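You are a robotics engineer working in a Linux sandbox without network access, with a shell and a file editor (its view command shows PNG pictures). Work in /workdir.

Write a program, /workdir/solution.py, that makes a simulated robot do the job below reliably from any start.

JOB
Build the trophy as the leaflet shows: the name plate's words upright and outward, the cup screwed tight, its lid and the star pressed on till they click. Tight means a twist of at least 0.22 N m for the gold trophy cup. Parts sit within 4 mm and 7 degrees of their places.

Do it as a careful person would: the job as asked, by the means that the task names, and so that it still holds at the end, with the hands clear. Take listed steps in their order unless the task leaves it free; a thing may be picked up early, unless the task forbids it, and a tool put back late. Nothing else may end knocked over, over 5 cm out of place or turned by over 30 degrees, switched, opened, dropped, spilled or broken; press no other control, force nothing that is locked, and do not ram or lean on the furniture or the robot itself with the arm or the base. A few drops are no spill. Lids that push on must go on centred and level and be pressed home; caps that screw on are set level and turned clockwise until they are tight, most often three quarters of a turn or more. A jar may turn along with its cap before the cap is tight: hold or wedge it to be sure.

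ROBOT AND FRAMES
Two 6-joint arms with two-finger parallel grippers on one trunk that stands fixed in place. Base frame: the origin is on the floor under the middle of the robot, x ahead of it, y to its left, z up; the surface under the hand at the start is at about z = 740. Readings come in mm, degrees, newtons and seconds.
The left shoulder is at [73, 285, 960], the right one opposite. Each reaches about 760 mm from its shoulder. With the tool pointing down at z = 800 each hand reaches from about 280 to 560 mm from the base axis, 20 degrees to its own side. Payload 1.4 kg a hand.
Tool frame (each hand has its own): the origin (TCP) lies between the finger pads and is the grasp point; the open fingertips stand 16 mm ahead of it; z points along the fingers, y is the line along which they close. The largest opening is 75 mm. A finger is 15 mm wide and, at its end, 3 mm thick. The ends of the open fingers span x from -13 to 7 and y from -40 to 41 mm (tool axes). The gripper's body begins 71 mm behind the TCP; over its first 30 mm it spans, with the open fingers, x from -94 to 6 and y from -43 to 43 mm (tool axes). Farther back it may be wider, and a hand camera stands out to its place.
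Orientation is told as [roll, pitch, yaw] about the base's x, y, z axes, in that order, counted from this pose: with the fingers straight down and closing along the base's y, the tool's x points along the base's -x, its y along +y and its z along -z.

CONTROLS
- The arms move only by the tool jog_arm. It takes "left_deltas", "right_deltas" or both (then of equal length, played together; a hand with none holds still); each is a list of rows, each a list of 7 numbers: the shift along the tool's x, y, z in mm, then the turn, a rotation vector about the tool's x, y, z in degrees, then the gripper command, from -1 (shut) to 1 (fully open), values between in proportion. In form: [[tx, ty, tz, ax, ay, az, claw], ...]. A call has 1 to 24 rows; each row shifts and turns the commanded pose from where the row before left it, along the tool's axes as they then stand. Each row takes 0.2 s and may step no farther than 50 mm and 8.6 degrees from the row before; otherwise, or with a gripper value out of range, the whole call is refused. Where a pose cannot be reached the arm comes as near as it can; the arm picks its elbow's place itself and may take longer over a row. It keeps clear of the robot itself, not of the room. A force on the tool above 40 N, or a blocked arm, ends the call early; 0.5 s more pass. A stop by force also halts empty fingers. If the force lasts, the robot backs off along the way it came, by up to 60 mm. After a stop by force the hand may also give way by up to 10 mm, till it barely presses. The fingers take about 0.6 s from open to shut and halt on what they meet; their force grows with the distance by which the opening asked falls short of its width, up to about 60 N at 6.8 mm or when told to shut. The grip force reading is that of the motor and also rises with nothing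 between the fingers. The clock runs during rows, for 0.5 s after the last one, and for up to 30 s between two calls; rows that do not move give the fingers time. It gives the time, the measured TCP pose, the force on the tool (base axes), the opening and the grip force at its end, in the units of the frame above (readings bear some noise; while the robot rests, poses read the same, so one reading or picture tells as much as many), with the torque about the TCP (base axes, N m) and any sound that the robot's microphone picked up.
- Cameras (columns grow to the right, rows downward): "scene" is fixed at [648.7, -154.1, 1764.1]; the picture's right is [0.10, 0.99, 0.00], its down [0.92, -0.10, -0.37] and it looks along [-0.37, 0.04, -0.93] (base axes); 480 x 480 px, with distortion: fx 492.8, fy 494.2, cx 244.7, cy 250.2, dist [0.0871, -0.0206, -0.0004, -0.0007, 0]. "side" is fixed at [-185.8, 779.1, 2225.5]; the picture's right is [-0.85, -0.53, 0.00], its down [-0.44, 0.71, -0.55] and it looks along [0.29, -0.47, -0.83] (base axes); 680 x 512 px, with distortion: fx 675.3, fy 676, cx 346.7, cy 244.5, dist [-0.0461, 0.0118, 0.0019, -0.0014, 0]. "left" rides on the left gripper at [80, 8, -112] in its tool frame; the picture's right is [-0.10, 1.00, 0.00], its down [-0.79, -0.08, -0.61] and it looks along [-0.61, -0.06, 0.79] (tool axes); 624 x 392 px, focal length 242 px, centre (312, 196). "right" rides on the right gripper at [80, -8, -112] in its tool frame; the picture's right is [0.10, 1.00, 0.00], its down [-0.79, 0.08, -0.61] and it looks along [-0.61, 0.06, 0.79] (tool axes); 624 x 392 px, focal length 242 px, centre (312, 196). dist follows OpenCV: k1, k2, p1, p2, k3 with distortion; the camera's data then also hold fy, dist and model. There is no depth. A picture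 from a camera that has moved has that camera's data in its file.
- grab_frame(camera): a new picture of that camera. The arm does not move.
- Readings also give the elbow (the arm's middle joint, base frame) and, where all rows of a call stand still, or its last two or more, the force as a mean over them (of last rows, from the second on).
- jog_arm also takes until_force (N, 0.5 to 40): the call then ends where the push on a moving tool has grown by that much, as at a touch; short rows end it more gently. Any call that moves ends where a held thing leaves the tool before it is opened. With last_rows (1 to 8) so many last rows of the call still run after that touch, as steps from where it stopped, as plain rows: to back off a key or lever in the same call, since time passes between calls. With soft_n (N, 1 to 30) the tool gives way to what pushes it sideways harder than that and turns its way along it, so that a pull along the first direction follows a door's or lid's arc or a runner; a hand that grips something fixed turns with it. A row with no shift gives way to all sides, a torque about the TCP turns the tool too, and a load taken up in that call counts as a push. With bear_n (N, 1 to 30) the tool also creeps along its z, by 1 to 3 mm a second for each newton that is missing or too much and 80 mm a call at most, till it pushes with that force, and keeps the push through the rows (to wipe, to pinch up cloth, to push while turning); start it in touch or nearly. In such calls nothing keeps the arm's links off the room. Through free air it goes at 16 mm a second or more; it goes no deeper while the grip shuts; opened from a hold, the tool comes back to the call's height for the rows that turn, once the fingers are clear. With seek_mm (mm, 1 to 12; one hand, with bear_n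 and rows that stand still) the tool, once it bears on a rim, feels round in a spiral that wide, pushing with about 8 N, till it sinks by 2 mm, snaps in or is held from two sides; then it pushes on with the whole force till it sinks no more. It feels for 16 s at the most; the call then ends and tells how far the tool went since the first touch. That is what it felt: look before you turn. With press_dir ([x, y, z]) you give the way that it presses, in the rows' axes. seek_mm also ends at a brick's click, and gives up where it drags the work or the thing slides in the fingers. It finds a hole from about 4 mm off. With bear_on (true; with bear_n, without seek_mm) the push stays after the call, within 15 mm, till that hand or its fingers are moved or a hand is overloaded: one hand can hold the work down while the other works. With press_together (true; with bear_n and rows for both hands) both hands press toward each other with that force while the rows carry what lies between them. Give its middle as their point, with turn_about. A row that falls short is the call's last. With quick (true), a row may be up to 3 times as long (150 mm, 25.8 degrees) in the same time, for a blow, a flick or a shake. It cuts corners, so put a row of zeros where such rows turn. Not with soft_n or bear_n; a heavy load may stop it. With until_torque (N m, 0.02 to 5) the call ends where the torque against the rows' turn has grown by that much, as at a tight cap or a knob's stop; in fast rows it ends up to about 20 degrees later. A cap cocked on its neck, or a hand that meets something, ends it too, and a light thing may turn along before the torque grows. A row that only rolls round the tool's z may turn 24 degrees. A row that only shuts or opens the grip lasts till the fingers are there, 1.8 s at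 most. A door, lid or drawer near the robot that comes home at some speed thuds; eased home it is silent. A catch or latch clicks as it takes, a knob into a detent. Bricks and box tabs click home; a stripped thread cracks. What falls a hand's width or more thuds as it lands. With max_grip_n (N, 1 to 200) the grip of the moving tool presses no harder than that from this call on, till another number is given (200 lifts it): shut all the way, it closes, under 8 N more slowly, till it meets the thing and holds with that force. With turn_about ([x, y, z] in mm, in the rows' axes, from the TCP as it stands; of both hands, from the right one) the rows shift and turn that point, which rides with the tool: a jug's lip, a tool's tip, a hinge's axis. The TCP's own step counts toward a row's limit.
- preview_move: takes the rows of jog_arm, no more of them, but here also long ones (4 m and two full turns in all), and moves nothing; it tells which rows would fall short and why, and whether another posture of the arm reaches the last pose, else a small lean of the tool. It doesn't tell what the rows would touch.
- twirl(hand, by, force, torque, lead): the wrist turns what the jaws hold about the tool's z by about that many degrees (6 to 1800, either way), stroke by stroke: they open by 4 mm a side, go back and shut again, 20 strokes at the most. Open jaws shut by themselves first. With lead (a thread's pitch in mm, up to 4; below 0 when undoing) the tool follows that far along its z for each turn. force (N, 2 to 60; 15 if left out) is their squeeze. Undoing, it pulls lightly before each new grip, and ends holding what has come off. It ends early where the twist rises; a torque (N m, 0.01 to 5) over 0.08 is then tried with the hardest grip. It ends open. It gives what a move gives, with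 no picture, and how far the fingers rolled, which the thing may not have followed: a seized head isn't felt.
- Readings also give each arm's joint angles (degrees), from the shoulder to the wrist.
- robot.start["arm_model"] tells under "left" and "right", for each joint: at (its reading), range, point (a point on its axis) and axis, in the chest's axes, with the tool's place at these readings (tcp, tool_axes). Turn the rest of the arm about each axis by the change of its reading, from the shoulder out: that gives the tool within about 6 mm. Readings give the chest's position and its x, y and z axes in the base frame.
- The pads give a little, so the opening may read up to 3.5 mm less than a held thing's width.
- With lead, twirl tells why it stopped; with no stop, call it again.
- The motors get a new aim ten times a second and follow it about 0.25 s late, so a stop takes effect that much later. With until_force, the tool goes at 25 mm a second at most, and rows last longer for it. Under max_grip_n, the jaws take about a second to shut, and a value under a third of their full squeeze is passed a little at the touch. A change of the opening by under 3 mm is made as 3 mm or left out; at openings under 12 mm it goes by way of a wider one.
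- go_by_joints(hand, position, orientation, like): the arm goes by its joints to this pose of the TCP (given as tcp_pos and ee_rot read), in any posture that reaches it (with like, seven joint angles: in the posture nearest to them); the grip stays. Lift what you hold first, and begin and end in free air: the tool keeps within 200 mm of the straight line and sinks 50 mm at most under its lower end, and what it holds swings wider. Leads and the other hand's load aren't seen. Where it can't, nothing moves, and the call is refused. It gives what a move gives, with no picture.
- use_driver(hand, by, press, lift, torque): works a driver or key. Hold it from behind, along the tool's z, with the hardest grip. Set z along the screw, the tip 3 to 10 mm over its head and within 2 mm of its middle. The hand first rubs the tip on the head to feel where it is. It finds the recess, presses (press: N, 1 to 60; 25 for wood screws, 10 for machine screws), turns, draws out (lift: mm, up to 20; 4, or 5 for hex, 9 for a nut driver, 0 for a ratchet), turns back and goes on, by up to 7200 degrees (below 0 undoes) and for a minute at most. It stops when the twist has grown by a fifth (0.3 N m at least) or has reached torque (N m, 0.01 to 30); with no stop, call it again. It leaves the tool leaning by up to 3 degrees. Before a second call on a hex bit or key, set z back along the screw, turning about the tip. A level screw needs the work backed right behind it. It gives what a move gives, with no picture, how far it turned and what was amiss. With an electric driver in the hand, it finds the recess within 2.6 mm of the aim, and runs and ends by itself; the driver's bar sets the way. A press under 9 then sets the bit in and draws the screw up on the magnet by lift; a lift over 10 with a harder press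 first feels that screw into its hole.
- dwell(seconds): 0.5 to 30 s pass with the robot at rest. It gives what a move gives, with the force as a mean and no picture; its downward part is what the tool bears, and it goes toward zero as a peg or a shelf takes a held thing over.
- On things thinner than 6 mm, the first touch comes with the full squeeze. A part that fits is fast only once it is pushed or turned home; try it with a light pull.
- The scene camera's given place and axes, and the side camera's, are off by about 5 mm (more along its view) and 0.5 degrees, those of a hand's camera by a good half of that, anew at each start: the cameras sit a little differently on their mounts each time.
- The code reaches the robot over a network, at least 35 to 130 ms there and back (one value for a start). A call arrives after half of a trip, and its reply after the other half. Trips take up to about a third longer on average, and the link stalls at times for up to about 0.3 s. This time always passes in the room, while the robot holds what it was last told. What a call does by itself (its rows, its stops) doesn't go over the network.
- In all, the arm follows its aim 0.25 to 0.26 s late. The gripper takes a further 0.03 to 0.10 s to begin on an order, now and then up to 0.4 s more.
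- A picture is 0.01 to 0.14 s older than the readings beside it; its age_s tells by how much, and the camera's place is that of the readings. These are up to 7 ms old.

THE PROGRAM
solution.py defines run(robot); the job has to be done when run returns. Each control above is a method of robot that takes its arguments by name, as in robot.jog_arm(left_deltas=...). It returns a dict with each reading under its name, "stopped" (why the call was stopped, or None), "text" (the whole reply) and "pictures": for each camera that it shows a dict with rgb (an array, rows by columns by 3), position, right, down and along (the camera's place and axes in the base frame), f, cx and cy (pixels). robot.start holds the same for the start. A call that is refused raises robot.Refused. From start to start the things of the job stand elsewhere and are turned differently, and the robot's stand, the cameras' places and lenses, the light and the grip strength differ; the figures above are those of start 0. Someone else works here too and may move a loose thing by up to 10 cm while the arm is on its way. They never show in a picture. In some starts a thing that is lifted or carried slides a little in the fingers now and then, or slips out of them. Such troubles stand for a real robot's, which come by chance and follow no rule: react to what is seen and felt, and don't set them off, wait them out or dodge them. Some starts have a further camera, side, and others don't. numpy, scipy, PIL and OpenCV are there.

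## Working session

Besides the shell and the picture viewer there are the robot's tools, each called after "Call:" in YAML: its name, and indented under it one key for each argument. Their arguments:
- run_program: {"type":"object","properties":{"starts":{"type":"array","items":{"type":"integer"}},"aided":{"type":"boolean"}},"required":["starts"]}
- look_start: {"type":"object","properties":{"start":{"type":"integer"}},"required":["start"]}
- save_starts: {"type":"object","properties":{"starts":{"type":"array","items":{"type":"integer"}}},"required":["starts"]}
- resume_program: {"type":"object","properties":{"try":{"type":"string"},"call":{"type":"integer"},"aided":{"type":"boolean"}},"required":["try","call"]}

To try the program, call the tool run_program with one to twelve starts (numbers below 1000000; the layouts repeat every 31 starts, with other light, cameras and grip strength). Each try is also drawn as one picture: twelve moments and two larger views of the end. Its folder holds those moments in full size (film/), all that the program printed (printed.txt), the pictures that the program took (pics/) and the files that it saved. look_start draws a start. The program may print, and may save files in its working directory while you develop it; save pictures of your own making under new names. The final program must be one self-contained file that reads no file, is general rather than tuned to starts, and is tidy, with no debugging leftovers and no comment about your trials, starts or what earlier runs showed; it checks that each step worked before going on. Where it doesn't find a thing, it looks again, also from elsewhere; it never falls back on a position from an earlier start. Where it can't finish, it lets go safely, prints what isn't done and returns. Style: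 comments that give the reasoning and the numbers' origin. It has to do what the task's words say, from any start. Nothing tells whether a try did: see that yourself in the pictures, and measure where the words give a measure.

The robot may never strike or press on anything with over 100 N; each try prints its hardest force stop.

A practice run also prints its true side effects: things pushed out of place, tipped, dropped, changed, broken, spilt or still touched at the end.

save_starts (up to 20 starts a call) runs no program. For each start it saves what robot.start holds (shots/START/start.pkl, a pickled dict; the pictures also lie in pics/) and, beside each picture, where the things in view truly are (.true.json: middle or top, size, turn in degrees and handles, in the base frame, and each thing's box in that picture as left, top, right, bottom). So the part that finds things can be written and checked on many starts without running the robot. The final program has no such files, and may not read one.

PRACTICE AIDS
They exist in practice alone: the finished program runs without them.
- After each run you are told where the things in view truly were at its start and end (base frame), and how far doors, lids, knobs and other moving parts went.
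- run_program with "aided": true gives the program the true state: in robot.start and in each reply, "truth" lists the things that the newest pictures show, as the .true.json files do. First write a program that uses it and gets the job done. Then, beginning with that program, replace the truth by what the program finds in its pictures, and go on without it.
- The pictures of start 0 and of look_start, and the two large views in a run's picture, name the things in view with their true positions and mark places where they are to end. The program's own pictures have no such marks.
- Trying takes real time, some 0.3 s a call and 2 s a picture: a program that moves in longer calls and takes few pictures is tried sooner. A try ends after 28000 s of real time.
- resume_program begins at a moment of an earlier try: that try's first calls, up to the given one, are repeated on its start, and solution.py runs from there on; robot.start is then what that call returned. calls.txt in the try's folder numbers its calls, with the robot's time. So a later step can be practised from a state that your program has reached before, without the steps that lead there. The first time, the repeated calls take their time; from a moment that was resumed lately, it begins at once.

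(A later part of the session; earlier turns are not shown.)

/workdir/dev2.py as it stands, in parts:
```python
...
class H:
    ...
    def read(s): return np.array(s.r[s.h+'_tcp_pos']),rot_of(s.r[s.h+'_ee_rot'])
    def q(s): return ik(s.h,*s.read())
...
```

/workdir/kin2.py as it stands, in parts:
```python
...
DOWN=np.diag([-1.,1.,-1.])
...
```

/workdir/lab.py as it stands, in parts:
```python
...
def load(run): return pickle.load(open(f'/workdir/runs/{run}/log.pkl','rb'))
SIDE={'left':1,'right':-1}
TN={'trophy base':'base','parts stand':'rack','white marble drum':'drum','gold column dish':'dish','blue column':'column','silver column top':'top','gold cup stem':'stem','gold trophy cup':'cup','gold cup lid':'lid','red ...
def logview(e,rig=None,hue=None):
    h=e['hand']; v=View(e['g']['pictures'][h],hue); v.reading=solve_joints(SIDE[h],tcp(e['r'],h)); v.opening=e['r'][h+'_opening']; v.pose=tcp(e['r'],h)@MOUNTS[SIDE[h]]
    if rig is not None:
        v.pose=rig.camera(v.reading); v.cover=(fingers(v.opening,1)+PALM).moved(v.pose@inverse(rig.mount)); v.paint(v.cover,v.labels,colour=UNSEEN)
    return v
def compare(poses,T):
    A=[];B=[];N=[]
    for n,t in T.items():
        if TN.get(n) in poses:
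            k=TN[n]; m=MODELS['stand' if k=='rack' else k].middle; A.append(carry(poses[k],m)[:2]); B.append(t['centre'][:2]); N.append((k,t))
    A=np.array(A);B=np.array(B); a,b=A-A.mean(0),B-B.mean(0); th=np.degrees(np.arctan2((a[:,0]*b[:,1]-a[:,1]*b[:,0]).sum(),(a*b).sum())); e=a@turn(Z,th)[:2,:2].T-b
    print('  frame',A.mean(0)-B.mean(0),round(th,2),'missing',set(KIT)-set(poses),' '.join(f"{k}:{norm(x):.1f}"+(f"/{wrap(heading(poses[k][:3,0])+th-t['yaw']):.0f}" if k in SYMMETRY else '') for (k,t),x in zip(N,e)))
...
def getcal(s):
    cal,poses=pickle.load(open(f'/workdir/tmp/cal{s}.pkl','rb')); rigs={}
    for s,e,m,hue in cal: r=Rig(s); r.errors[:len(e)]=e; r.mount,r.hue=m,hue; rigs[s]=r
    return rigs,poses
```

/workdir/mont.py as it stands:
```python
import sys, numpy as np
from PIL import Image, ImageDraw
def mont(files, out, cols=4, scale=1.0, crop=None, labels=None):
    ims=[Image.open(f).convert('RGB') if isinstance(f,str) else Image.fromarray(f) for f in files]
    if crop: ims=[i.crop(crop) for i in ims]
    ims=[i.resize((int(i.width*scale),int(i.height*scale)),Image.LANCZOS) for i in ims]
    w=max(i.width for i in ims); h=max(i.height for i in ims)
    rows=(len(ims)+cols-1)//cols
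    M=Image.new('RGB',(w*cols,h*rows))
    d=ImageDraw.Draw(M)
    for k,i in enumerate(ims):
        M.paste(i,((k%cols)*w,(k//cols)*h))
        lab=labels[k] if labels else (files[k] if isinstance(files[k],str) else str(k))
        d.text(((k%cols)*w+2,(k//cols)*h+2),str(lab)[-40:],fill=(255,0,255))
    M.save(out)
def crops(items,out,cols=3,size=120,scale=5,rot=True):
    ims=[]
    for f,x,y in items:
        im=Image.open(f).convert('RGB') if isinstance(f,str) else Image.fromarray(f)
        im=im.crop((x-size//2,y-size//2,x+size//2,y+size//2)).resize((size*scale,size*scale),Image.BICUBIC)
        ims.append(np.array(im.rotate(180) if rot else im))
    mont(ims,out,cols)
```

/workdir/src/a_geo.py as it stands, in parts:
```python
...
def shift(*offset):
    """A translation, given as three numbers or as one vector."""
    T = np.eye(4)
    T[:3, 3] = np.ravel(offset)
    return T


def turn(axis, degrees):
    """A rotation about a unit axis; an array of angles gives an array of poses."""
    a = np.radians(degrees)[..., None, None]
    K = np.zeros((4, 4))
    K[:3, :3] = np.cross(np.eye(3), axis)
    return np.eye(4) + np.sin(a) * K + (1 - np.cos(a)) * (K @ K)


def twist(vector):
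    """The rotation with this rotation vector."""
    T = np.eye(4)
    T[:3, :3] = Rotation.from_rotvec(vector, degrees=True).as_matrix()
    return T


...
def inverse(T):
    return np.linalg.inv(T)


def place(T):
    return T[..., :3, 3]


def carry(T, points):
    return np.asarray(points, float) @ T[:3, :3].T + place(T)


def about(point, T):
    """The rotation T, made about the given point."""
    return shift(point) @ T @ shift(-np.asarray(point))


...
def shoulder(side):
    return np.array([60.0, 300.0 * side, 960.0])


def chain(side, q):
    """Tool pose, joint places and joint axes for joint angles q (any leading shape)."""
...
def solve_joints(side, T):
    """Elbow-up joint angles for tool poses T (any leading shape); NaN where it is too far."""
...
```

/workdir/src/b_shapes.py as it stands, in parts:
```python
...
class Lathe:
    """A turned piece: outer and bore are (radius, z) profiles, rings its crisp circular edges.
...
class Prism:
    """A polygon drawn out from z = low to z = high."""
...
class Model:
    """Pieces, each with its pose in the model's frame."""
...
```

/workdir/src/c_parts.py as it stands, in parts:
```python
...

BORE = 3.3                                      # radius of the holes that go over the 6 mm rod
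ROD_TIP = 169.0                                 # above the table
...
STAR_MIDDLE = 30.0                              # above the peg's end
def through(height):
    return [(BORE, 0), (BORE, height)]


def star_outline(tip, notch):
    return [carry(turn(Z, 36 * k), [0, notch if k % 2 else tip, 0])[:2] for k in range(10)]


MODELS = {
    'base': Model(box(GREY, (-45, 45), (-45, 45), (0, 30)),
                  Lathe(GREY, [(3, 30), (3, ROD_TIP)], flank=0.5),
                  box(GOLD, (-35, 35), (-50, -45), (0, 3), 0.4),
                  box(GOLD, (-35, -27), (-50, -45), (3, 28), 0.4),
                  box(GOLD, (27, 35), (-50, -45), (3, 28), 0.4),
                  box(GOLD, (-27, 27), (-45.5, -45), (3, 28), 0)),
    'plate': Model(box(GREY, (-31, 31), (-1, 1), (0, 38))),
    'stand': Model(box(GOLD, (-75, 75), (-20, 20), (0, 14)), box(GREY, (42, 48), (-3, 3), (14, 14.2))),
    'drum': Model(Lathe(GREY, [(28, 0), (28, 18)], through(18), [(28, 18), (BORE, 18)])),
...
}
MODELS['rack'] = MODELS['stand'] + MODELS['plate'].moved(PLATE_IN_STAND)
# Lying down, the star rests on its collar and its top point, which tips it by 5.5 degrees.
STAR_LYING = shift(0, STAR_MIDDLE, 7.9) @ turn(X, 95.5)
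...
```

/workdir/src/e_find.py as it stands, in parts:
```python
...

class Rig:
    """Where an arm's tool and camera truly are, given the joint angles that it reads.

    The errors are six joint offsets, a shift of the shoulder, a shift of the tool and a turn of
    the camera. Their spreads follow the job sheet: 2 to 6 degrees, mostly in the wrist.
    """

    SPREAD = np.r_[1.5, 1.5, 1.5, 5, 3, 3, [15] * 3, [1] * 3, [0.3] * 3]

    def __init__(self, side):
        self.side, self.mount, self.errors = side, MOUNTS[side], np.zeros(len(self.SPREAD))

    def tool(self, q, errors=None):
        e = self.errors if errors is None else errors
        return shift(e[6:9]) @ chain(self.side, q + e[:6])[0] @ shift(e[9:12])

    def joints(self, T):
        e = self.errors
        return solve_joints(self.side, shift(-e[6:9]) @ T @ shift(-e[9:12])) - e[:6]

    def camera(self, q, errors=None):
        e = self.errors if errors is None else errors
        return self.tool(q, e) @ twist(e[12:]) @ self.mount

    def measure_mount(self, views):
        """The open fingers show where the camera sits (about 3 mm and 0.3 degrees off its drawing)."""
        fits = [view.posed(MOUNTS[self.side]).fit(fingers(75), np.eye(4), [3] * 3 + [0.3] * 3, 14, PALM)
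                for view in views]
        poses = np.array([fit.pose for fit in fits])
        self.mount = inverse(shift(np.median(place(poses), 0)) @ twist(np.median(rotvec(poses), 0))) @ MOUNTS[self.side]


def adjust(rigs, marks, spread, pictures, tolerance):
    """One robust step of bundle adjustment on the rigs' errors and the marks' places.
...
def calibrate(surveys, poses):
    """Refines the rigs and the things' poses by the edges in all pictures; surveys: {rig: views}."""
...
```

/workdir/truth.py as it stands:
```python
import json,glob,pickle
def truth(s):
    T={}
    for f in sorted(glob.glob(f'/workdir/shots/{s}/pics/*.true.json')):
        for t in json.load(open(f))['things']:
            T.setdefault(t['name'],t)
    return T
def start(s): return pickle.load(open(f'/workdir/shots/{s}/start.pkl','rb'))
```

View /workdir/tmp/a.png

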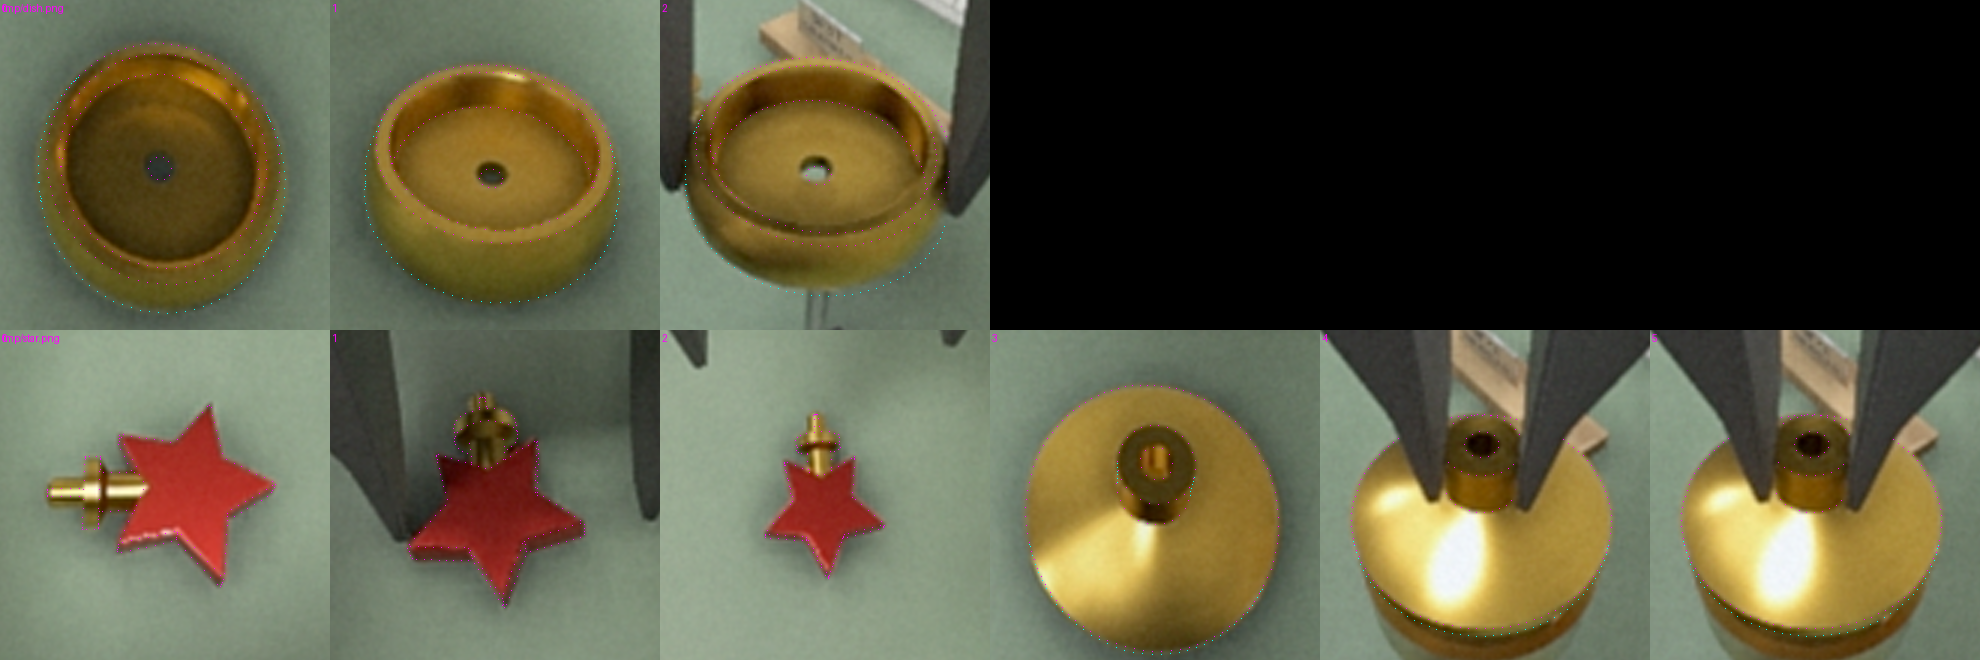

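```bash
cd /workdir; python - <<'E'
s=open('src/c_parts.py').read()
a=s.index("    'stand': Model"); b=s.index("}\nMODELS['rack']")
s=s[:a]+'''    'stand': Model(box(GOLD, (-75, 75), (-20, 20), (0, 14)), box(GREY, (49, 55), (-3, 3), (14, 14.2))),
    'drum': Model(Lathe(GREY, [(28, 0), (28, 18)], through(18), [(28, 18), (BORE, 18)])),
    'dish': Model(Lathe(GOLD, [(26, 0), (27, 2), (27, 6), (24.8, 12)], through(2.3) + [(22, 2.31), (22, 12)],
                        [(24.8, 12), (22, 12), (22, 2.31), (BORE, 2.3)], 0.3)),
    'column': Model(Lathe(BLUE, [(19.8, 0), (19.8, 70)], [(17, 0), (17, 70)], [(19.8, 70), (17, 70)])),
    'top': Model(Lathe(GREY, [(16.5, 0), (16.5, 6), (24, 6.01), (24, 13.5), (18, 16)], through(16),
                       [(24, 13.5), (BORE, 16)], 0.5)),
    'stem': Model(Lathe(GOLD, [(16, 0), (16, 3.7), (9, 9), (9, 24), (12, 28)], through(28),
                        [(16, 3.7), (12, 28), (BORE, 28)], 0.5)),
    'cup': Model(Lathe(GOLD, [(14.2, 0), (14.2, 2.5), (7, 8), (7, 14), (19.7, 22), (24, 30), (26.5, 42), (27.5, 58)],
                       [(19.5, 32.5), (24, 58)], [(14.2, 2.5), (27.5, 58), (24, 58), (19.5, 32.5)], 0.3)),
    'lid': Model(Lathe(GOLD, [(23, 0), (23, 6), (28, 6.01), (28, 8.8), (7.9, 18.5), (7.9, 30)], [(3.2, 20), (3.2, 30)],
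                       [(28, 8.8), (7.9, 18.5), (7.9, 30), (3.2, 30)], 0.5)),
    'star': Model((Prism(RED, star_outline(19, 9.3), -3, 3), shift(0, 0, STAR_MIDDLE) @ turn(X, 90)),
                  Lathe(GOLD, [(2.5, 0), (2.5, 8), (7, 8.01), (7, 11), (3.4, 11.01), (3.4, 21)], (),
                        [(7, 8.01), (7, 11)], 0.7)),
'''+s[b:]
s=s.replace("BORE = 3.3 ","BORE = 3.15").replace("(-35, -27)","(-35, -29)").replace("(27, 35)","(29, 35)").replace("(-27, 27)","(-29, 29)")
open('src/c_parts.py','w').write(s)
E
cat > tmp/t4.py <<'E'
exec(open('/workdir/lab.py').read())
s=int(sys.argv[1]); rigs,poses=getcal(s); D=load(f'005_start{s}'); L=D['log']+(load('026_start0')['log'] if s==0 else [])
sv={r:[logview(e,r,r.hue) for e in L if SIDE.get(e['hand'])==r.side] for r in rigs.values()}
pics=calibrate(sv,poses); T={t['name']:t for t in D['start']['truth']}
for e in D['log']: T.update({t['name']:t for t in e['g']['truth']})
compare(poses,T); print([r.errors for r in rigs.values()])
tp={}
for n,t in T.items():
    k=TN.get(n)
    if k in poses:
        c=np.array(t['centre'],float); m=MODELS['stand' if k=='rack' else k].middle; p=carry(poses[k],MODELS[k].middle); p[:2]+=c[:2]-carry(poses[k],m)[:2]; tp[k]=p
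pickle.dump(([(r.side,r.mount,q,seen) for r,q,seen in pics],np.array([tp[k] for k in poses]),list(poses)),open(f'tmp/ba{s}.pkl','wb'))
pickle.dump(([(r.side,r.errors,r.mount,r.hue) for r in sv],poses),open(f'tmp/cal{s}.pkl','wb'))
E
export OMP_NUM_THREADS=1 OPENBLAS_NUM_THREADS=1; (python tmp/t4.py 0 & (python tmp/t4.py 4; python tmp/t4.py 11); wait)
cat > tmp/t5.py <<'E'
exec(open('/workdir/lab.py').read())
from scipy.optimize import least_squares
GR={'base':(range(15),Rig.SPREAD),'tilt':((15,16),(2,2)),'sag':((17,18,19,20),(2,2,2,2)),'scale':(range(21,27),[2]*6),'ecc':(range(27,39),[1]*12)}
def cam(side,mount,q,e):
    T,P,A=chain(side,q); tau=np.einsum('nij,nij->ni',np.cross(A,(carry_n(T)[:,None]-P)/300),np.broadcast_to(-Z,A.shape))
    d=e[:6]+np.c_[0*q[:,0],tau[:,1:5]*e[17:21],0*q[:,0]]+e[21:27]*np.radians(q-[20,20,90,50,90,0])+e[27:33]*np.sin(np.radians(q))+e[33:39]*np.cos(np.radians(q))
    return shift(e[6:9])@about(shoulder(side),twist([e[15],e[16],0]))@chain(side,q+d)[0]@shift(e[9:12])@twist(e[12:15])@mount
def carry_n(T): return place(T@shift(-44,0,-90))
for s in (0,4,11):
    pics,tp,names=pickle.load(open(f'tmp/ba{s}.pkl','rb'))
    for side in (1,-1):
        P=[p for p in pics if p[0]==side and len(p[3])>1]; mount=P[0][1]; q=np.array([p[2] for p in P])
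        I=np.array([i for i,p in enumerate(P) for x in p[3]]); K=np.array([x[0] for p in P for x in p[3]]); Xc=np.array([x[1] for p in P for x in p[3]]); W=np.linalg.cholesky(np.linalg.inv(np.array([x[2] for p in P for x in p[3]]))).transpose(0,2,1)
        for use in (['base'],['base','tilt'],['base','sag'],['base','scale'],['base','ecc'],['base','tilt','sag']):
            idx=np.concatenate([GR[u][0] for u in use]); sp=np.concatenate([GR[u][1] for u in use])
            def res(x,raw=False):
                e=np.zeros(39); e[idx]=x[:len(idx)]; dm=x[len(idx):].reshape(-1,3); C=inverse(cam(side,mount,q,e))[I]; r=np.einsum('nij,nj->ni',C[:,:3,:3],(tp+dm)[K])+place(C)-Xc
                if raw: return r
                return np.r_[np.einsum('nij,nj->ni',W,r).ravel(),x[:len(idx)]/sp,dm.ravel()/.35]
            r=least_squares(res,np.zeros(len(idx)+3*len(tp)),loss='soft_l1'); raw=res(r.x,True); u=Xc/norm(Xc,axis=1)[:,None]; al=(raw*u).sum(1); lat=norm(raw-al[:,None]*u,axis=1)
            print(s,side,use,len(I),'cost',round(r.cost),'lat',np.percentile(lat,[50,90]),r.x[:9] if len(use)==1 else r.x[15:len(idx)])
        print('   range %',{n:round(float(np.median((al/norm(Xc,axis=1))[K==k])*100),1) for k,n in enumerate(names) if (K==k).any()})
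E
python tmp/t5.py
```

```text
  frame [-6.51 -7.04] 0.34 missing set() base:1.1/-0 drum:0.8 dish:2.3 column:3.0 top:0.7 stem:1.5 cup:1.1 lid:0.5 star:0.5/-0 rack:0.2/1
[array([-0.04,  0.65, -0.55,  0.56, -1.51,  6.17, -2.83,  2.32,  2.38,  0.32,  0.07, -1.15,  0.17, -0.2 , -0.07]), array([-0.21,  0.57,  0.04,  2.8 ,  1.63, -1.78,  4.31, -1.95,  0.89, -0.4 ,  0.79, -1.6 , -0.04,  0.06, -0.07])]
  frame [-4.71 -4.22] 0.79 missing set() base:0.4/0 drum:0.7 dish:2.6 column:0.6 top:0.6 stem:2.0 cup:3.8 lid:2.4 star:5.0/0 rack:1.5/0
[array([  1.49,   0.64,  -0.27,  -3.61,   1.43,  -0.84, -14.04,   2.89,   7.21,   0.2 ,   0.04,  -0.76,   0.23,  -0.15,   0.01]), array([-1.15,  0.57, -0.03,  5.13, -0.43, -1.26, 14.44, -1.14, -1.36, -0.43,  0.69, -1.44,  0.02,  0.03, -0.06])]
  frame [15.51 -3.57] 0.68 missing set() base:1.2/-0 drum:1.4 dish:0.7 column:3.5 top:3.0 stem:0.4 cup:2.3 lid:0.9 star:1.6/0 rack:1.4/-0
[array([-0.89,  0.71, -0.13, -5.91, -3.79, -1.5 , -7.59,  1.2 ,  8.67,  0.28, -0.07, -0.8 ,  0.07,  0.05,  0.02]), array([-0.78,  0.73, -0.82, -0.4 ,  0.53, -1.63,  4.82, -0.09,  1.88,  0.07,  0.78, -1.57, -0.4 , -0.02, -0.07])]
0 1 ['base'] 195 cost 432 lat [0.87 2.03] [  0.79   0.67   0.11  -3.81   1.32  -0.68 -12.42   1.64   5.4 ]
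0 1 ['base', 'tilt'] 195 cost 409 lat [0.87 2.05] [ 0.08 -0.88]
0 1 ['base', 'sag'] 195 cost 353 lat [0.72 1.79] [0.4  0.35 0.7  2.49]
0 1 ['base', 'scale'] 195 cost 394 lat [0.88 1.89] [ 0.06 -0.14 -0.37 -0.37 -0.24  0.05]
0 1 ['base', 'ecc'] 195 cost 368 lat [0.81 1.89] [-0.04  0.03 -0.21  0.1   0.42  0.02 -0.24  0.32  0.38  0.61  0.36 -0.23]
0 1 ['base', 'tilt', 'sag'] 195 cost 334 lat [0.76 1.78] [-0.09 -0.8   0.37  0.38  0.65  2.42]
   range % {'base': -1.9, 'rack': -0.5, 'drum': -0.6, 'dish': -1.2, 'column': -1.6, 'top': -0.8, 'stem': -0.1, 'cup': -1.0, 'lid': -0.9, 'star': -0.9}
0 -1 ['base'] 206 cost 509 lat [0.95 2.29] [-0.27  0.44  0.35  5.02 -0.55 -1.11 24.02 -1.13 -4.43]
0 -1 ['base', 'tilt'] 206 cost 484 lat [0.94 2.27] [-0.36 -0.94]
0 -1 ['base', 'sag'] 206 cost 444 lat [0.84 1.92] [0.32 0.32 1.11 2.58]
0 -1 ['base', 'scale'] 206 cost 475 lat [0.85 2.21] [-0.12 -0.21 -0.3  -0.53 -0.38 -0.03]
0 -1 ['base', 'ecc'] 206 cost 434 lat [0.78 1.89] [-0.02 -0.04 -0.04  0.   -0.04 -0.06  0.21 -0.11  0.24  0.84  0.45 -0.06]
0 -1 ['base', 'tilt', 'sag'] 206 cost 422 lat [0.83 1.88] [-0.26 -0.89  0.3   0.24  1.21  2.66]
   range % {'base': -1.2, 'rack': -0.3, 'drum': -0.7, 'dish': -1.3, 'column': -1.6, 'top': -0.4, 'stem': -0.6, 'cup': 0.4, 'lid': -0.3, 'star': -1.3}
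4 1 ['base'] 168 cost 309 lat [0.94 1.82] [-0.23  0.78 -0.35  0.46 -1.55  6.41  4.56  7.23 -0.19]
4 1 ['base', 'tilt'] 168 cost 303 lat [0.94 1.83] [ 0.06 -0.49]
4 1 ['base', 'sag'] 168 cost 283 lat [0.9  1.83] [0.16 0.7  0.42 1.57]
4 1 ['base', 'scale'] 168 cost 289 lat [0.88 1.91] [ 0.01 -0.23 -0.23 -0.51 -0.22  0.01]
4 1 ['base', 'ecc'] 168 cost 280 lat [0.86 1.87] [ 0.15 -0.15 -0.23 -0.14 -0.3  -0.05  0.27  0.65  0.2   0.36  0.03 -0.04]
4 1 ['base', 'tilt', 'sag'] 168 cost 274 lat [0.88 1.77] [ 0.02 -0.63  0.12  0.97  0.14  1.65]
   range % {'base': -2.1, 'rack': -0.1, 'drum': -0.5, 'dish': -0.9, 'column': -1.2, 'top': -0.5, 'stem': 0.1, 'cup': -0.1, 'lid': -0.3, 'star': -0.8}
4 -1 ['base'] 163 cost 521 lat [1.24 2.55] [-0.03  0.68  0.34  2.67  1.31 -1.74 15.6   3.96 -0.31]
4 -1 ['base', 'tilt'] 163 cost 496 lat [1.24 2.55] [-0.3  -0.74]
4 -1 ['base', 'sag'] 163 cost 478 lat [1.11 2.44] [ 0.58 -0.64  2.25  3.02]
4 -1 ['base', 'scale'] 163 cost 490 lat [1.11 2.39] [-0.04  0.36 -0.1  -0.65 -0.46 -0.05]
4 -1 ['base', 'ecc'] 163 cost 424 lat [1.04 2.17] [ 0.13  0.29 -1.65  1.43  2.07 -0.11  0.5   2.76  0.37  1.63  0.85  0.03]
4 -1 ['base', 'tilt', 'sag'] 163 cost 459 lat [1.13 2.4 ] [-0.13 -0.74  0.52 -0.53  2.1   2.99]
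   range % {'base': -1.4, 'rack': -0.4, 'drum': -0.8, 'dish': -1.4, 'column': -1.5, 'top': -0.7, 'stem': -0.2, 'cup': 0.8, 'lid': -0.1, 'star': -0.6}
11 1 ['base'] 174 cost 562 lat [0.82 2.1 ] [ -1.59   0.3   -0.22  -5.44  -4.08  -1.43 -22.62   0.75   2.04]
11 1 ['base', 'tilt'] 174 cost 545 lat [0.81 2.01] [ 0.45 -0.23]
11 1 ['base', 'sag'] 174 cost 537 lat [0.78 1.94] [0.44 0.17 0.76 2.55]
11 1 ['base', 'scale'] 174 cost 523 lat [0.76 1.9 ] [-0.08 -0.24 -0.35 -0.73 -0.73  0.07]
11 1 ['base', 'ecc'] 174 cost 492 lat [0.75 1.55] [ 0.26 -0.09  0.09 -2.46 -0.15  0.08  0.7   0.95  0.25 -0.17  0.61 -0.11]
11 1 ['base', 'tilt', 'sag'] 174 cost 521 lat [0.78 1.8 ] [ 0.32 -0.56  0.4   0.4   0.57  2.58]
   range % {'base': -1.4, 'rack': -0.3, 'drum': -0.6, 'dish': -1.0, 'column': -1.7, 'top': -0.8, 'stem': -0.5, 'cup': -0.4, 'lid': -0.6, 'star': -0.8}
11 -1 ['base'] 177 cost 581 lat [1.51 2.58] [ 0.14  0.61 -0.28 -0.6   0.19 -1.39 -0.88 -1.3  -0.91]
11 -1 ['base', 'tilt'] 177 cost 570 lat [1.43 2.54] [-0.21 -0.52]
11 -1 ['base', 'sag'] 177 cost 548 lat [1.33 2.48] [0.44 0.21 0.8  0.69]
11 -1 ['base', 'scale'] 177 cost 544 lat [1.33 2.55] [ 0.11  0.07 -0.25 -0.55 -0.12  0.09]
11 -1 ['base', 'ecc'] 177 cost 420 lat [1.   2.17] [-0.28  0.39 -0.5   2.    1.96  0.06 -0.72  0.97  0.1   1.85  0.71 -0.1 ]
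11 -1 ['base', 'tilt', 'sag'] 177 cost 533 lat [1.37 2.43] [-0.29 -0.5   0.47  0.03  1.07  0.7 ]
   range % {'base': -1.5, 'rack': -0.7, 'drum': -0.9, 'dish': -0.7, 'column': -1.6, 'top': -0.8, 'stem': -0.6, 'cup': 0.6, 'lid': -0.6, 'star': -0.4}
```

```bash
cd /workdir; cat > tmp/t5.py <<'E'
exec(open('/workdir/lab.py').read())
from scipy.optimize import least_squares
GR={'base':(range(15),Rig.SPREAD),'tilt':((15,16),(2,2)),'sag':((17,18,19,20),(2,2,2,2)),'scale':(range(21,27),[2]*6),'ecc':(range(27,39),[1]*12),
'lens':((39,40),(2,2)),'pp':((41,42),(2,2)),'play':(range(43,47),[.5]*4),'len':(range(47,56),[2]*9),'dir':(range(56,62),[.5]*6),'ecc2':(range(62,74),[1]*12),'axis':(range(74,92),[.5]*18)}
def chain2(side,q,e):
    q=q.T; links=[(shoulder(side),-side*Z,q[0]),(20*X+e[47]*Y,Y,q[1]),((264+e[48])*Z,Y,q[2]-90),(FOREARM+e[49:52],Y,q[3]-90),(-74*Z+e[52:55],side*X,q[4]-90),(e[55]*Y,side*Z,q[5])]
    T=np.eye(4)
    for k,(o,a,d) in enumerate(links):
        T=T@shift(o)
        if e[74+3*k:77+3*k].any(): T=T@twist(e[74+3*k:77+3*k])
        T=T@turn(a,d)
    return T@shift(WRIST_TO_TCP)@DOWN
def cam(side,mount,q,e,tau,dr):
    d=e[:6]+np.c_[0*q[:,0],tau[:,1:5]*e[17:21]+np.tanh(tau[:,1:5]*40)*e[43:47],0*q[:,0]]+e[21:27]*np.radians(q-[20,20,90,50,90,0])+e[27:33]*np.sin(np.radians(q))+e[33:39]*np.cos(np.radians(q))+dr*e[56:62]+e[62:68]*np.sin(np.radians(2*q))+e[68:74]*np.cos(np.radians(2*q))
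    return shift(e[6:9])@about(shoulder(side),twist([e[15],e[16],0]))@chain2(side,q+d,e)@shift(e[9:12])@twist(e[12:15])@mount
for s in map(int,sys.argv[1:]):
    pics,tp,names=pickle.load(open(f'tmp/ba{s}.pkl','rb'))
    for side in (1,-1):
        P=[p for p in pics if p[0]==side][:22]; q=np.array([p[2] for p in P]); dr=np.sign(np.diff(q,axis=0,prepend=q[:1])); mount=P[0][1]
        T,PP,A=chain(side,q); tau=np.einsum('nij,nij->ni',np.cross(A,(place(T@shift(-44,0,-90))[:,None]-PP)/300),np.broadcast_to(-Z,A.shape))
        I=np.array([i for i,p in enumerate(P) for x in p[3]]); K=np.array([x[0] for p in P for x in p[3]]); Xc=np.array([x[1] for p in P for x in p[3]]); W=np.linalg.cholesky(np.linalg.inv(np.array([x[2] for p in P for x in p[3]]))).transpose(0,2,1)
        out=[]
        for use in [['base','sag']]+[['base','sag',k] for k in('tilt','lens','pp','play','len','dir','scale','ecc','ecc2','axis')]:
            idx=np.concatenate([GR[u][0] for u in use]); sp=np.concatenate([GR[u][1] for u in use])
            def res(x):
                e=np.zeros(92); e[idx]=x[:len(idx)]; dm=x[len(idx):].reshape(-1,3); C=inverse(cam(side,mount,q,e,tau,dr))[I]; p=np.einsum('nij,nj->ni',C[:,:3,:3],(tp+dm)[K])+place(C)
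                u=p[:,:2]/p[:,2:]; p[:,:2]=(u*(1+.01*e[39]+.01*e[40]*(u*u).sum(1)[:,None])+e[41:43]/242)*p[:,2:]; r=p*1.008-Xc
                return np.r_[np.einsum('nij,nj->ni',W,r).ravel(),x[:len(idx)]/sp,dm.ravel()/.35]
            r=least_squares(res,np.zeros(len(idx)+3*len(tp)),loss='soft_l1',max_nfev=25); out.append(f"{use[-1]}:{r.cost:.0f}"+(str(r.x[19:len(idx)]) if use[-1] in('lens','play','dir') else ''))
        print(s,side,len(I),*out)
E
export OMP_NUM_THREADS=1 OPENBLAS_NUM_THREADS=1; time (python tmp/t5.py 0 4 & python tmp/t5.py 11; wait)
```

```text
11 1 174 sag:532 tilt:516 lens:530[-0.18  0.09] pp:527 play:511[-0.03  0.01 -0.03 -0.16] len:511 dir:469[-0.04 -0.03  0.03 -0.01 -0.09  0.01] scale:516 ecc:483 ecc2:473 axis:453
11 -1 177 sag:545 tilt:531 lens:541[-0.41  0.06] pp:539 play:506[-0.    0.09  0.17  0.14] len:512 dir:317[-0.14 -0.05  0.03 -0.01 -0.04  0.  ] scale:526 ecc:401 ecc2:389 axis:488
0 1 147 sag:276 tilt:258 lens:276[ 0.11 -0.03] pp:276 play:240[-0.05  0.09  0.1  -0.16] len:265 dir:226[-0.09 -0.06 -0.01 -0.01 -0.12 -0.04] scale:272 ecc:231 ecc2:210 axis:234
0 -1 151 sag:311 tilt:284 lens:308[-0.29 -0.1 ] pp:311 play:296[-0.06  0.12 -0.09  0.08] len:303 dir:223[-0.14  0.    0.05  0.01 -0.11 -0.04] scale:293 ecc:290 ecc2:288 axis:253
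4 1 168 sag:282 tilt:273 lens:281[-0.17 -0.03] pp:277 play:269[ 0.05 -0.09  0.09 -0.08] len:280 dir:191[-0.11 -0.04 -0.01 -0.04 -0.07 -0.08] scale:280 ecc:268 ecc2:248 axis:270
4 -1 163 sag:477 tilt:459 lens:474[ 0.12 -0.2 ] pp:475 play:453[-0.06  0.14  0.17  0.09] len:462 dir:274[-0.14  0.04  0.16  0.04 -0.09 -0.09] scale:466 ecc:407 ecc2:405 axis:442
real	0m32.244s
user	0m40.318s
sys	0m0.205s
```

```bash
cd /workdir; python - <<'E'
s=open('src/e_find.py').read()
a=s.index("class Rig:"); b=s.index("    def measure_mount")
s=s[:a]+'''class Rig:
    """Where an arm's tool and camera truly are, given the joint angles that it reads.

    The errors are six joint offsets, a shift of the shoulder, a shift of the tool and a turn of
    the camera. Their spreads follow the job sheet: 2 to 6 degrees, mostly in the wrist.
    """

    SPREAD = np.r_[1.5, 1.5, 1.5, 5, 3, 3, [15] * 3, [0.5] * 3, [0.3] * 3]
    SAG = np.array([0, 0.4, 0.3, 0.9, 2.4, 0]) / 300    # degrees per mm of the hand's lever, measured

    def __init__(self, side):
        self.side, self.mount, self.errors = side, MOUNTS[side], np.zeros(len(self.SPREAD))

    def sag(self, q):
        tool, places, axes = chain(self.side, q)
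        weight_at = place(tool @ shift(-44, 0, -90))
        return self.SAG * (np.cross(axes, weight_at[..., None, :] - places) @ -Z)

    def tool(self, q, errors=None):
        e = self.errors if errors is None else errors
        return shift(e[6:9]) @ chain(self.side, q + e[:6] + self.sag(q))[0] @ shift(e[9:12])

    def joints(self, T):
        e = self.errors
        q = solve_joints(self.side, shift(-e[6:9]) @ T @ shift(-e[9:12])) - e[:6]
        return q - self.sag(q - self.sag(q))

    def camera(self, q, errors=None):
        e = self.errors if errors is None else errors
        return self.tool(q, e) @ twist(e[12:]) @ self.mount

'''+s[b:]
open('src/e_find.py','w').write(s)
E
cat > tmp/t6.py <<'E'
exec(open('/workdir/lab.py').read())
gam=float(sys.argv[1])
for s in (0,4,11):
    rigs,poses=getcal(s); D=load(f'005_start{s}'); sv={}
    for r in rigs.values():
        vs=[logview(e,r,r.hue) for e in D['log'] if SIDE.get(e['hand'])==r.side]; q=np.array([v.reading for v in vs]); dr=np.sign(np.diff(q,axis=0,prepend=q[:1]))
        for v,d in zip(vs,dr): v.reading=v.reading-d*[.13,.02,0,0,.09,.05]; v.rgb=255*(v.rgb/255)**gam
        sv[r]=vs[::2]
    calibrate(sv,poses); pics=calibrate(sv,poses); T={t['name']:t for t in D['start']['truth']}
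    for e in D['log']: T.update({t['name']:t for t in e['g']['truth']})
    print(gam,end=''); compare(poses,T); names=list(poses); R={n:[] for n in names}; lat=[]
    for r,q,seen in pics:
        for k,p,c in seen:
            t=carry(inverse(r.camera(q))@poses[names[k]],MODELS[names[k]].middle); R[names[k]].append(100*(norm(p)/norm(t)-1)); lat.append(norm(p/norm(p)*norm(t)-t))
    print('    lat',np.percentile(lat,[50,90]),{n:round(float(np.median(v)),1) for n,v in R.items()})
    if gam==1: pickle.dump(([(r.side,r.errors,r.mount,r.hue) for r in sv],poses),open(f'tmp/cal{s}.pkl','wb'))
E
export OMP_NUM_THREADS=1 OPENBLAS_NUM_THREADS=1; time (python tmp/t6.py 1 > tmp/o1 & python tmp/t6.py 2.2 > tmp/o2; wait); cat tmp/o1 tmp/o2
```

```text
1.0  frame [-3.52 -3.58] 0.25 missing set() base:0.4/0 drum:1.0 dish:3.6 column:1.3 top:0.8 stem:2.7 cup:5.6 lid:2.7 star:5.2/0 rack:1.8/0
    lat [1.24 2.56] {'base': 0.9, 'rack': -0.2, 'drum': 0.0, 'dish': 0.3, 'column': 1.0, 'top': 0.0, 'stem': -0.5, 'cup': -1.4, 'lid': -0.6, 'star': 0.2}
1.0  frame [-6.22 -7.82] 0.51 missing set() base:1.3/-0 drum:0.9 dish:2.9 column:3.4 top:0.7 stem:1.9 cup:1.1 lid:0.5 star:0.6/-0 rack:0.2/0
    lat [1.07 2.08] {'base': 0.9, 'rack': -0.0, 'drum': 0.1, 'dish': 0.6, 'column': 0.9, 'top': -0.0, 'stem': -0.4, 'cup': -1.1, 'lid': -0.4, 'star': 0.3}
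1.0  frame [15.86 -4.84] 0.91 missing set() base:1.1/-0 drum:1.1 dish:0.5 column:3.0 top:2.2 stem:0.5 cup:1.8 lid:0.7 star:1.2/-0 rack:1.2/-0
    lat [1.17 2.55] {'base': 1.3, 'rack': -0.1, 'drum': 0.1, 'dish': 0.2, 'column': 1.0, 'top': 0.1, 'stem': -0.1, 'cup': -0.8, 'lid': 0.0, 'star': -0.1}
2.2  frame [-3.49 -3.48] 0.26 missing set() base:0.3/0 drum:1.0 dish:3.5 column:1.2 top:0.8 stem:2.7 cup:5.5 lid:2.7 star:5.3/0 rack:1.8/0
    lat [1.29 2.62] {'base': 0.7, 'rack': -0.1, 'drum': 0.5, 'dish': 0.1, 'column': 0.4, 'top': 0.3, 'stem': -0.6, 'cup': -1.5, 'lid': -0.7, 'star': 0.2}
2.2  frame [-6.07 -8.22] 0.59 missing set() base:1.4/-0 drum:1.0 dish:2.9 column:3.5 top:0.8 stem:2.0 cup:1.1 lid:0.6 star:0.8/-0 rack:0.2/0
    lat [1.09 2.05] {'base': 0.7, 'rack': -0.0, 'drum': 0.5, 'dish': 0.4, 'column': 0.3, 'top': 0.3, 'stem': -0.4, 'cup': -1.3, 'lid': -0.2, 'star': -0.5}
2.2  frame [15.81 -5.29] 0.99 missing set() base:1.1/-0 drum:1.1 dish:0.4 column:2.8 top:2.0 stem:0.6 cup:1.8 lid:0.8 star:1.1/0 rack:1.2/-0
    lat [1.16 2.47] {'base': 1.1, 'rack': -0.1, 'drum': 0.5, 'dish': 0.2, 'column': 0.6, 'top': 0.1, 'stem': -0.2, 'cup': -0.9, 'lid': 0.1, 'star': -0.2}
real	1m49.875s
user	3m20.538s
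sys	0m1.174s
```

```bash
cd /workdir; cat > tmp/t7.py <<'E'
exec(open('/workdir/lab.py').read())
for s in (0,4,11):
    rigs,poses=getcal(s); pics,tp,names=pickle.load(open(f'tmp/ba{s}.pkl','rb')); P=[]
    for side in(1,-1):
        L=[p for p in pics if p[0]==side][:22]; q=np.array([p[2] for p in L]); dr=np.sign(np.diff(q,axis=0,prepend=q[:1]))
        P+=[(rigs[side],p[2]-d*[.13,.02,0,0,.09,.05],p[3]) for p,d in zip(L,dr)]
    places=tp.copy()
    for t in (6,3,2,2,2,2): adjust(list(rigs.values()),(places,tp),[50,50,.3],P,t)
    a=places[:,:2]-places[:,:2].mean(0); b=tp[:,:2]-tp[:,:2].mean(0); A=np.linalg.lstsq(b,a,rcond=None)[0]; print(s,(A-np.eye(2)).ravel()*100,norm(a-b@A,axis=1)); print([r.errors for r in rigs.values()])
    for side in (1,-1):
        places=tp.copy()
        for t in (6,3,2,2,2,2): adjust([rigs[side]],(places,tp),[50,50,.3],[p for p in P if p[0].side==side],t)
        a=places[:,:2]-places[:,:2].mean(0); A=np.linalg.lstsq(b,a,rcond=None)[0]; print('  ',side,(A-np.eye(2)).ravel()*100,norm(a-b@A,axis=1),rigs[side].errors[:9])
E
python tmp/t7.py
```

```text
0 [ 0.47 -0.52  0.68  1.14] [0.57 1.13 0.49 0.47 0.44 0.74 0.55 0.76 0.21 0.79]
[array([  1.11,   0.05,  -0.23,  -3.82,   1.39,  -0.81, -14.85,   2.6 ,   8.95,   0.02,   0.08,   0.12,   0.18,  -0.37,  -0.01]), array([-0.6 ,  0.24,  0.05,  4.79, -0.28, -1.13, 17.54, -0.36,  2.56, -0.25,  0.31,  0.01,  0.01, -0.22, -0.1 ])]
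   1 [ 0.5   1.61 -0.84  1.36] [1.75 1.39 0.44 0.17 0.15 0.6  0.42 1.11 0.32 0.27] [ 0.26 -0.25 -0.27 -3.64  1.32 -0.79 -8.46  0.73  6.67]
   -1 [ 0.43 -2.09  1.58  1.26] [0.41 1.26 0.75 0.86 0.86 1.23 0.88 0.49 0.44 1.46] [-1.11  0.06  0.14  4.8  -0.35 -1.13  9.24  1.75  2.1 ]
4 [ 0.38 -0.84  0.7   0.53] [0.52 0.79 0.52 0.33 0.75 0.56 0.52 0.87 0.24 0.31]
[array([ 0.01,  0.38, -0.8 ,  0.49, -1.51,  6.17, -0.96,  4.35,  4.16,  0.07, -0.03, -0.05,  0.16, -0.39, -0.05]), array([-0.23,  0.06, -0.16,  2.73,  1.53, -1.66,  5.67,  0.32,  2.38, -0.36,  0.42, -0.03,  0.03, -0.14, -0.13])]
   1 [ 0.32 -0.67  0.71  0.54] [0.21 0.84 0.51 0.52 0.64 0.78 0.73 0.99 0.31 0.25] [ 0.04  0.29 -0.77  0.51 -1.51  6.2   2.09  4.62  3.59]
   -1 [ 0.44 -0.78  0.14  0.86] [1.11 1.23 1.11 1.18 1.82 0.65 0.65 0.91 0.57 0.36] [ 0.06  0.06 -0.04  2.62  1.44 -1.67  6.11  1.39  3.2 ]
11 [ 0.74 -1.03  1.13  0.73] [0.28 0.59 0.16 0.13 0.46 0.45 0.63 0.36 0.32 0.27]
[array([ -0.92,   0.24,  -0.16,  -6.01,  -3.78,  -1.45, -11.39,   1.61,  10.14,   0.12,  -0.07,   0.06,   0.06,  -0.12,   0.03]), array([-0.62,  0.09, -0.41, -0.9 ,  0.45, -1.49,  1.68,  0.68,  5.05,  0.08,  0.33,  0.01, -0.33, -0.17, -0.1 ])]
   1 [ 0.87 -2.    1.89  0.93] [0.96 0.64 0.35 0.31 0.39 0.53 0.42 0.28 0.23 0.3 ] [-0.39 -0.02 -0.22 -5.87 -3.77 -1.4  -9.72  3.79  8.35]
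   -1 [ 0.64 -0.29  0.44  0.8 ] [0.48 0.56 0.32 0.09 0.72 0.87 0.9  0.62 0.48 0.39] [-0.14 -0.09 -0.1  -1.08  0.34 -1.46 -2.51 -0.12  5.46]
```

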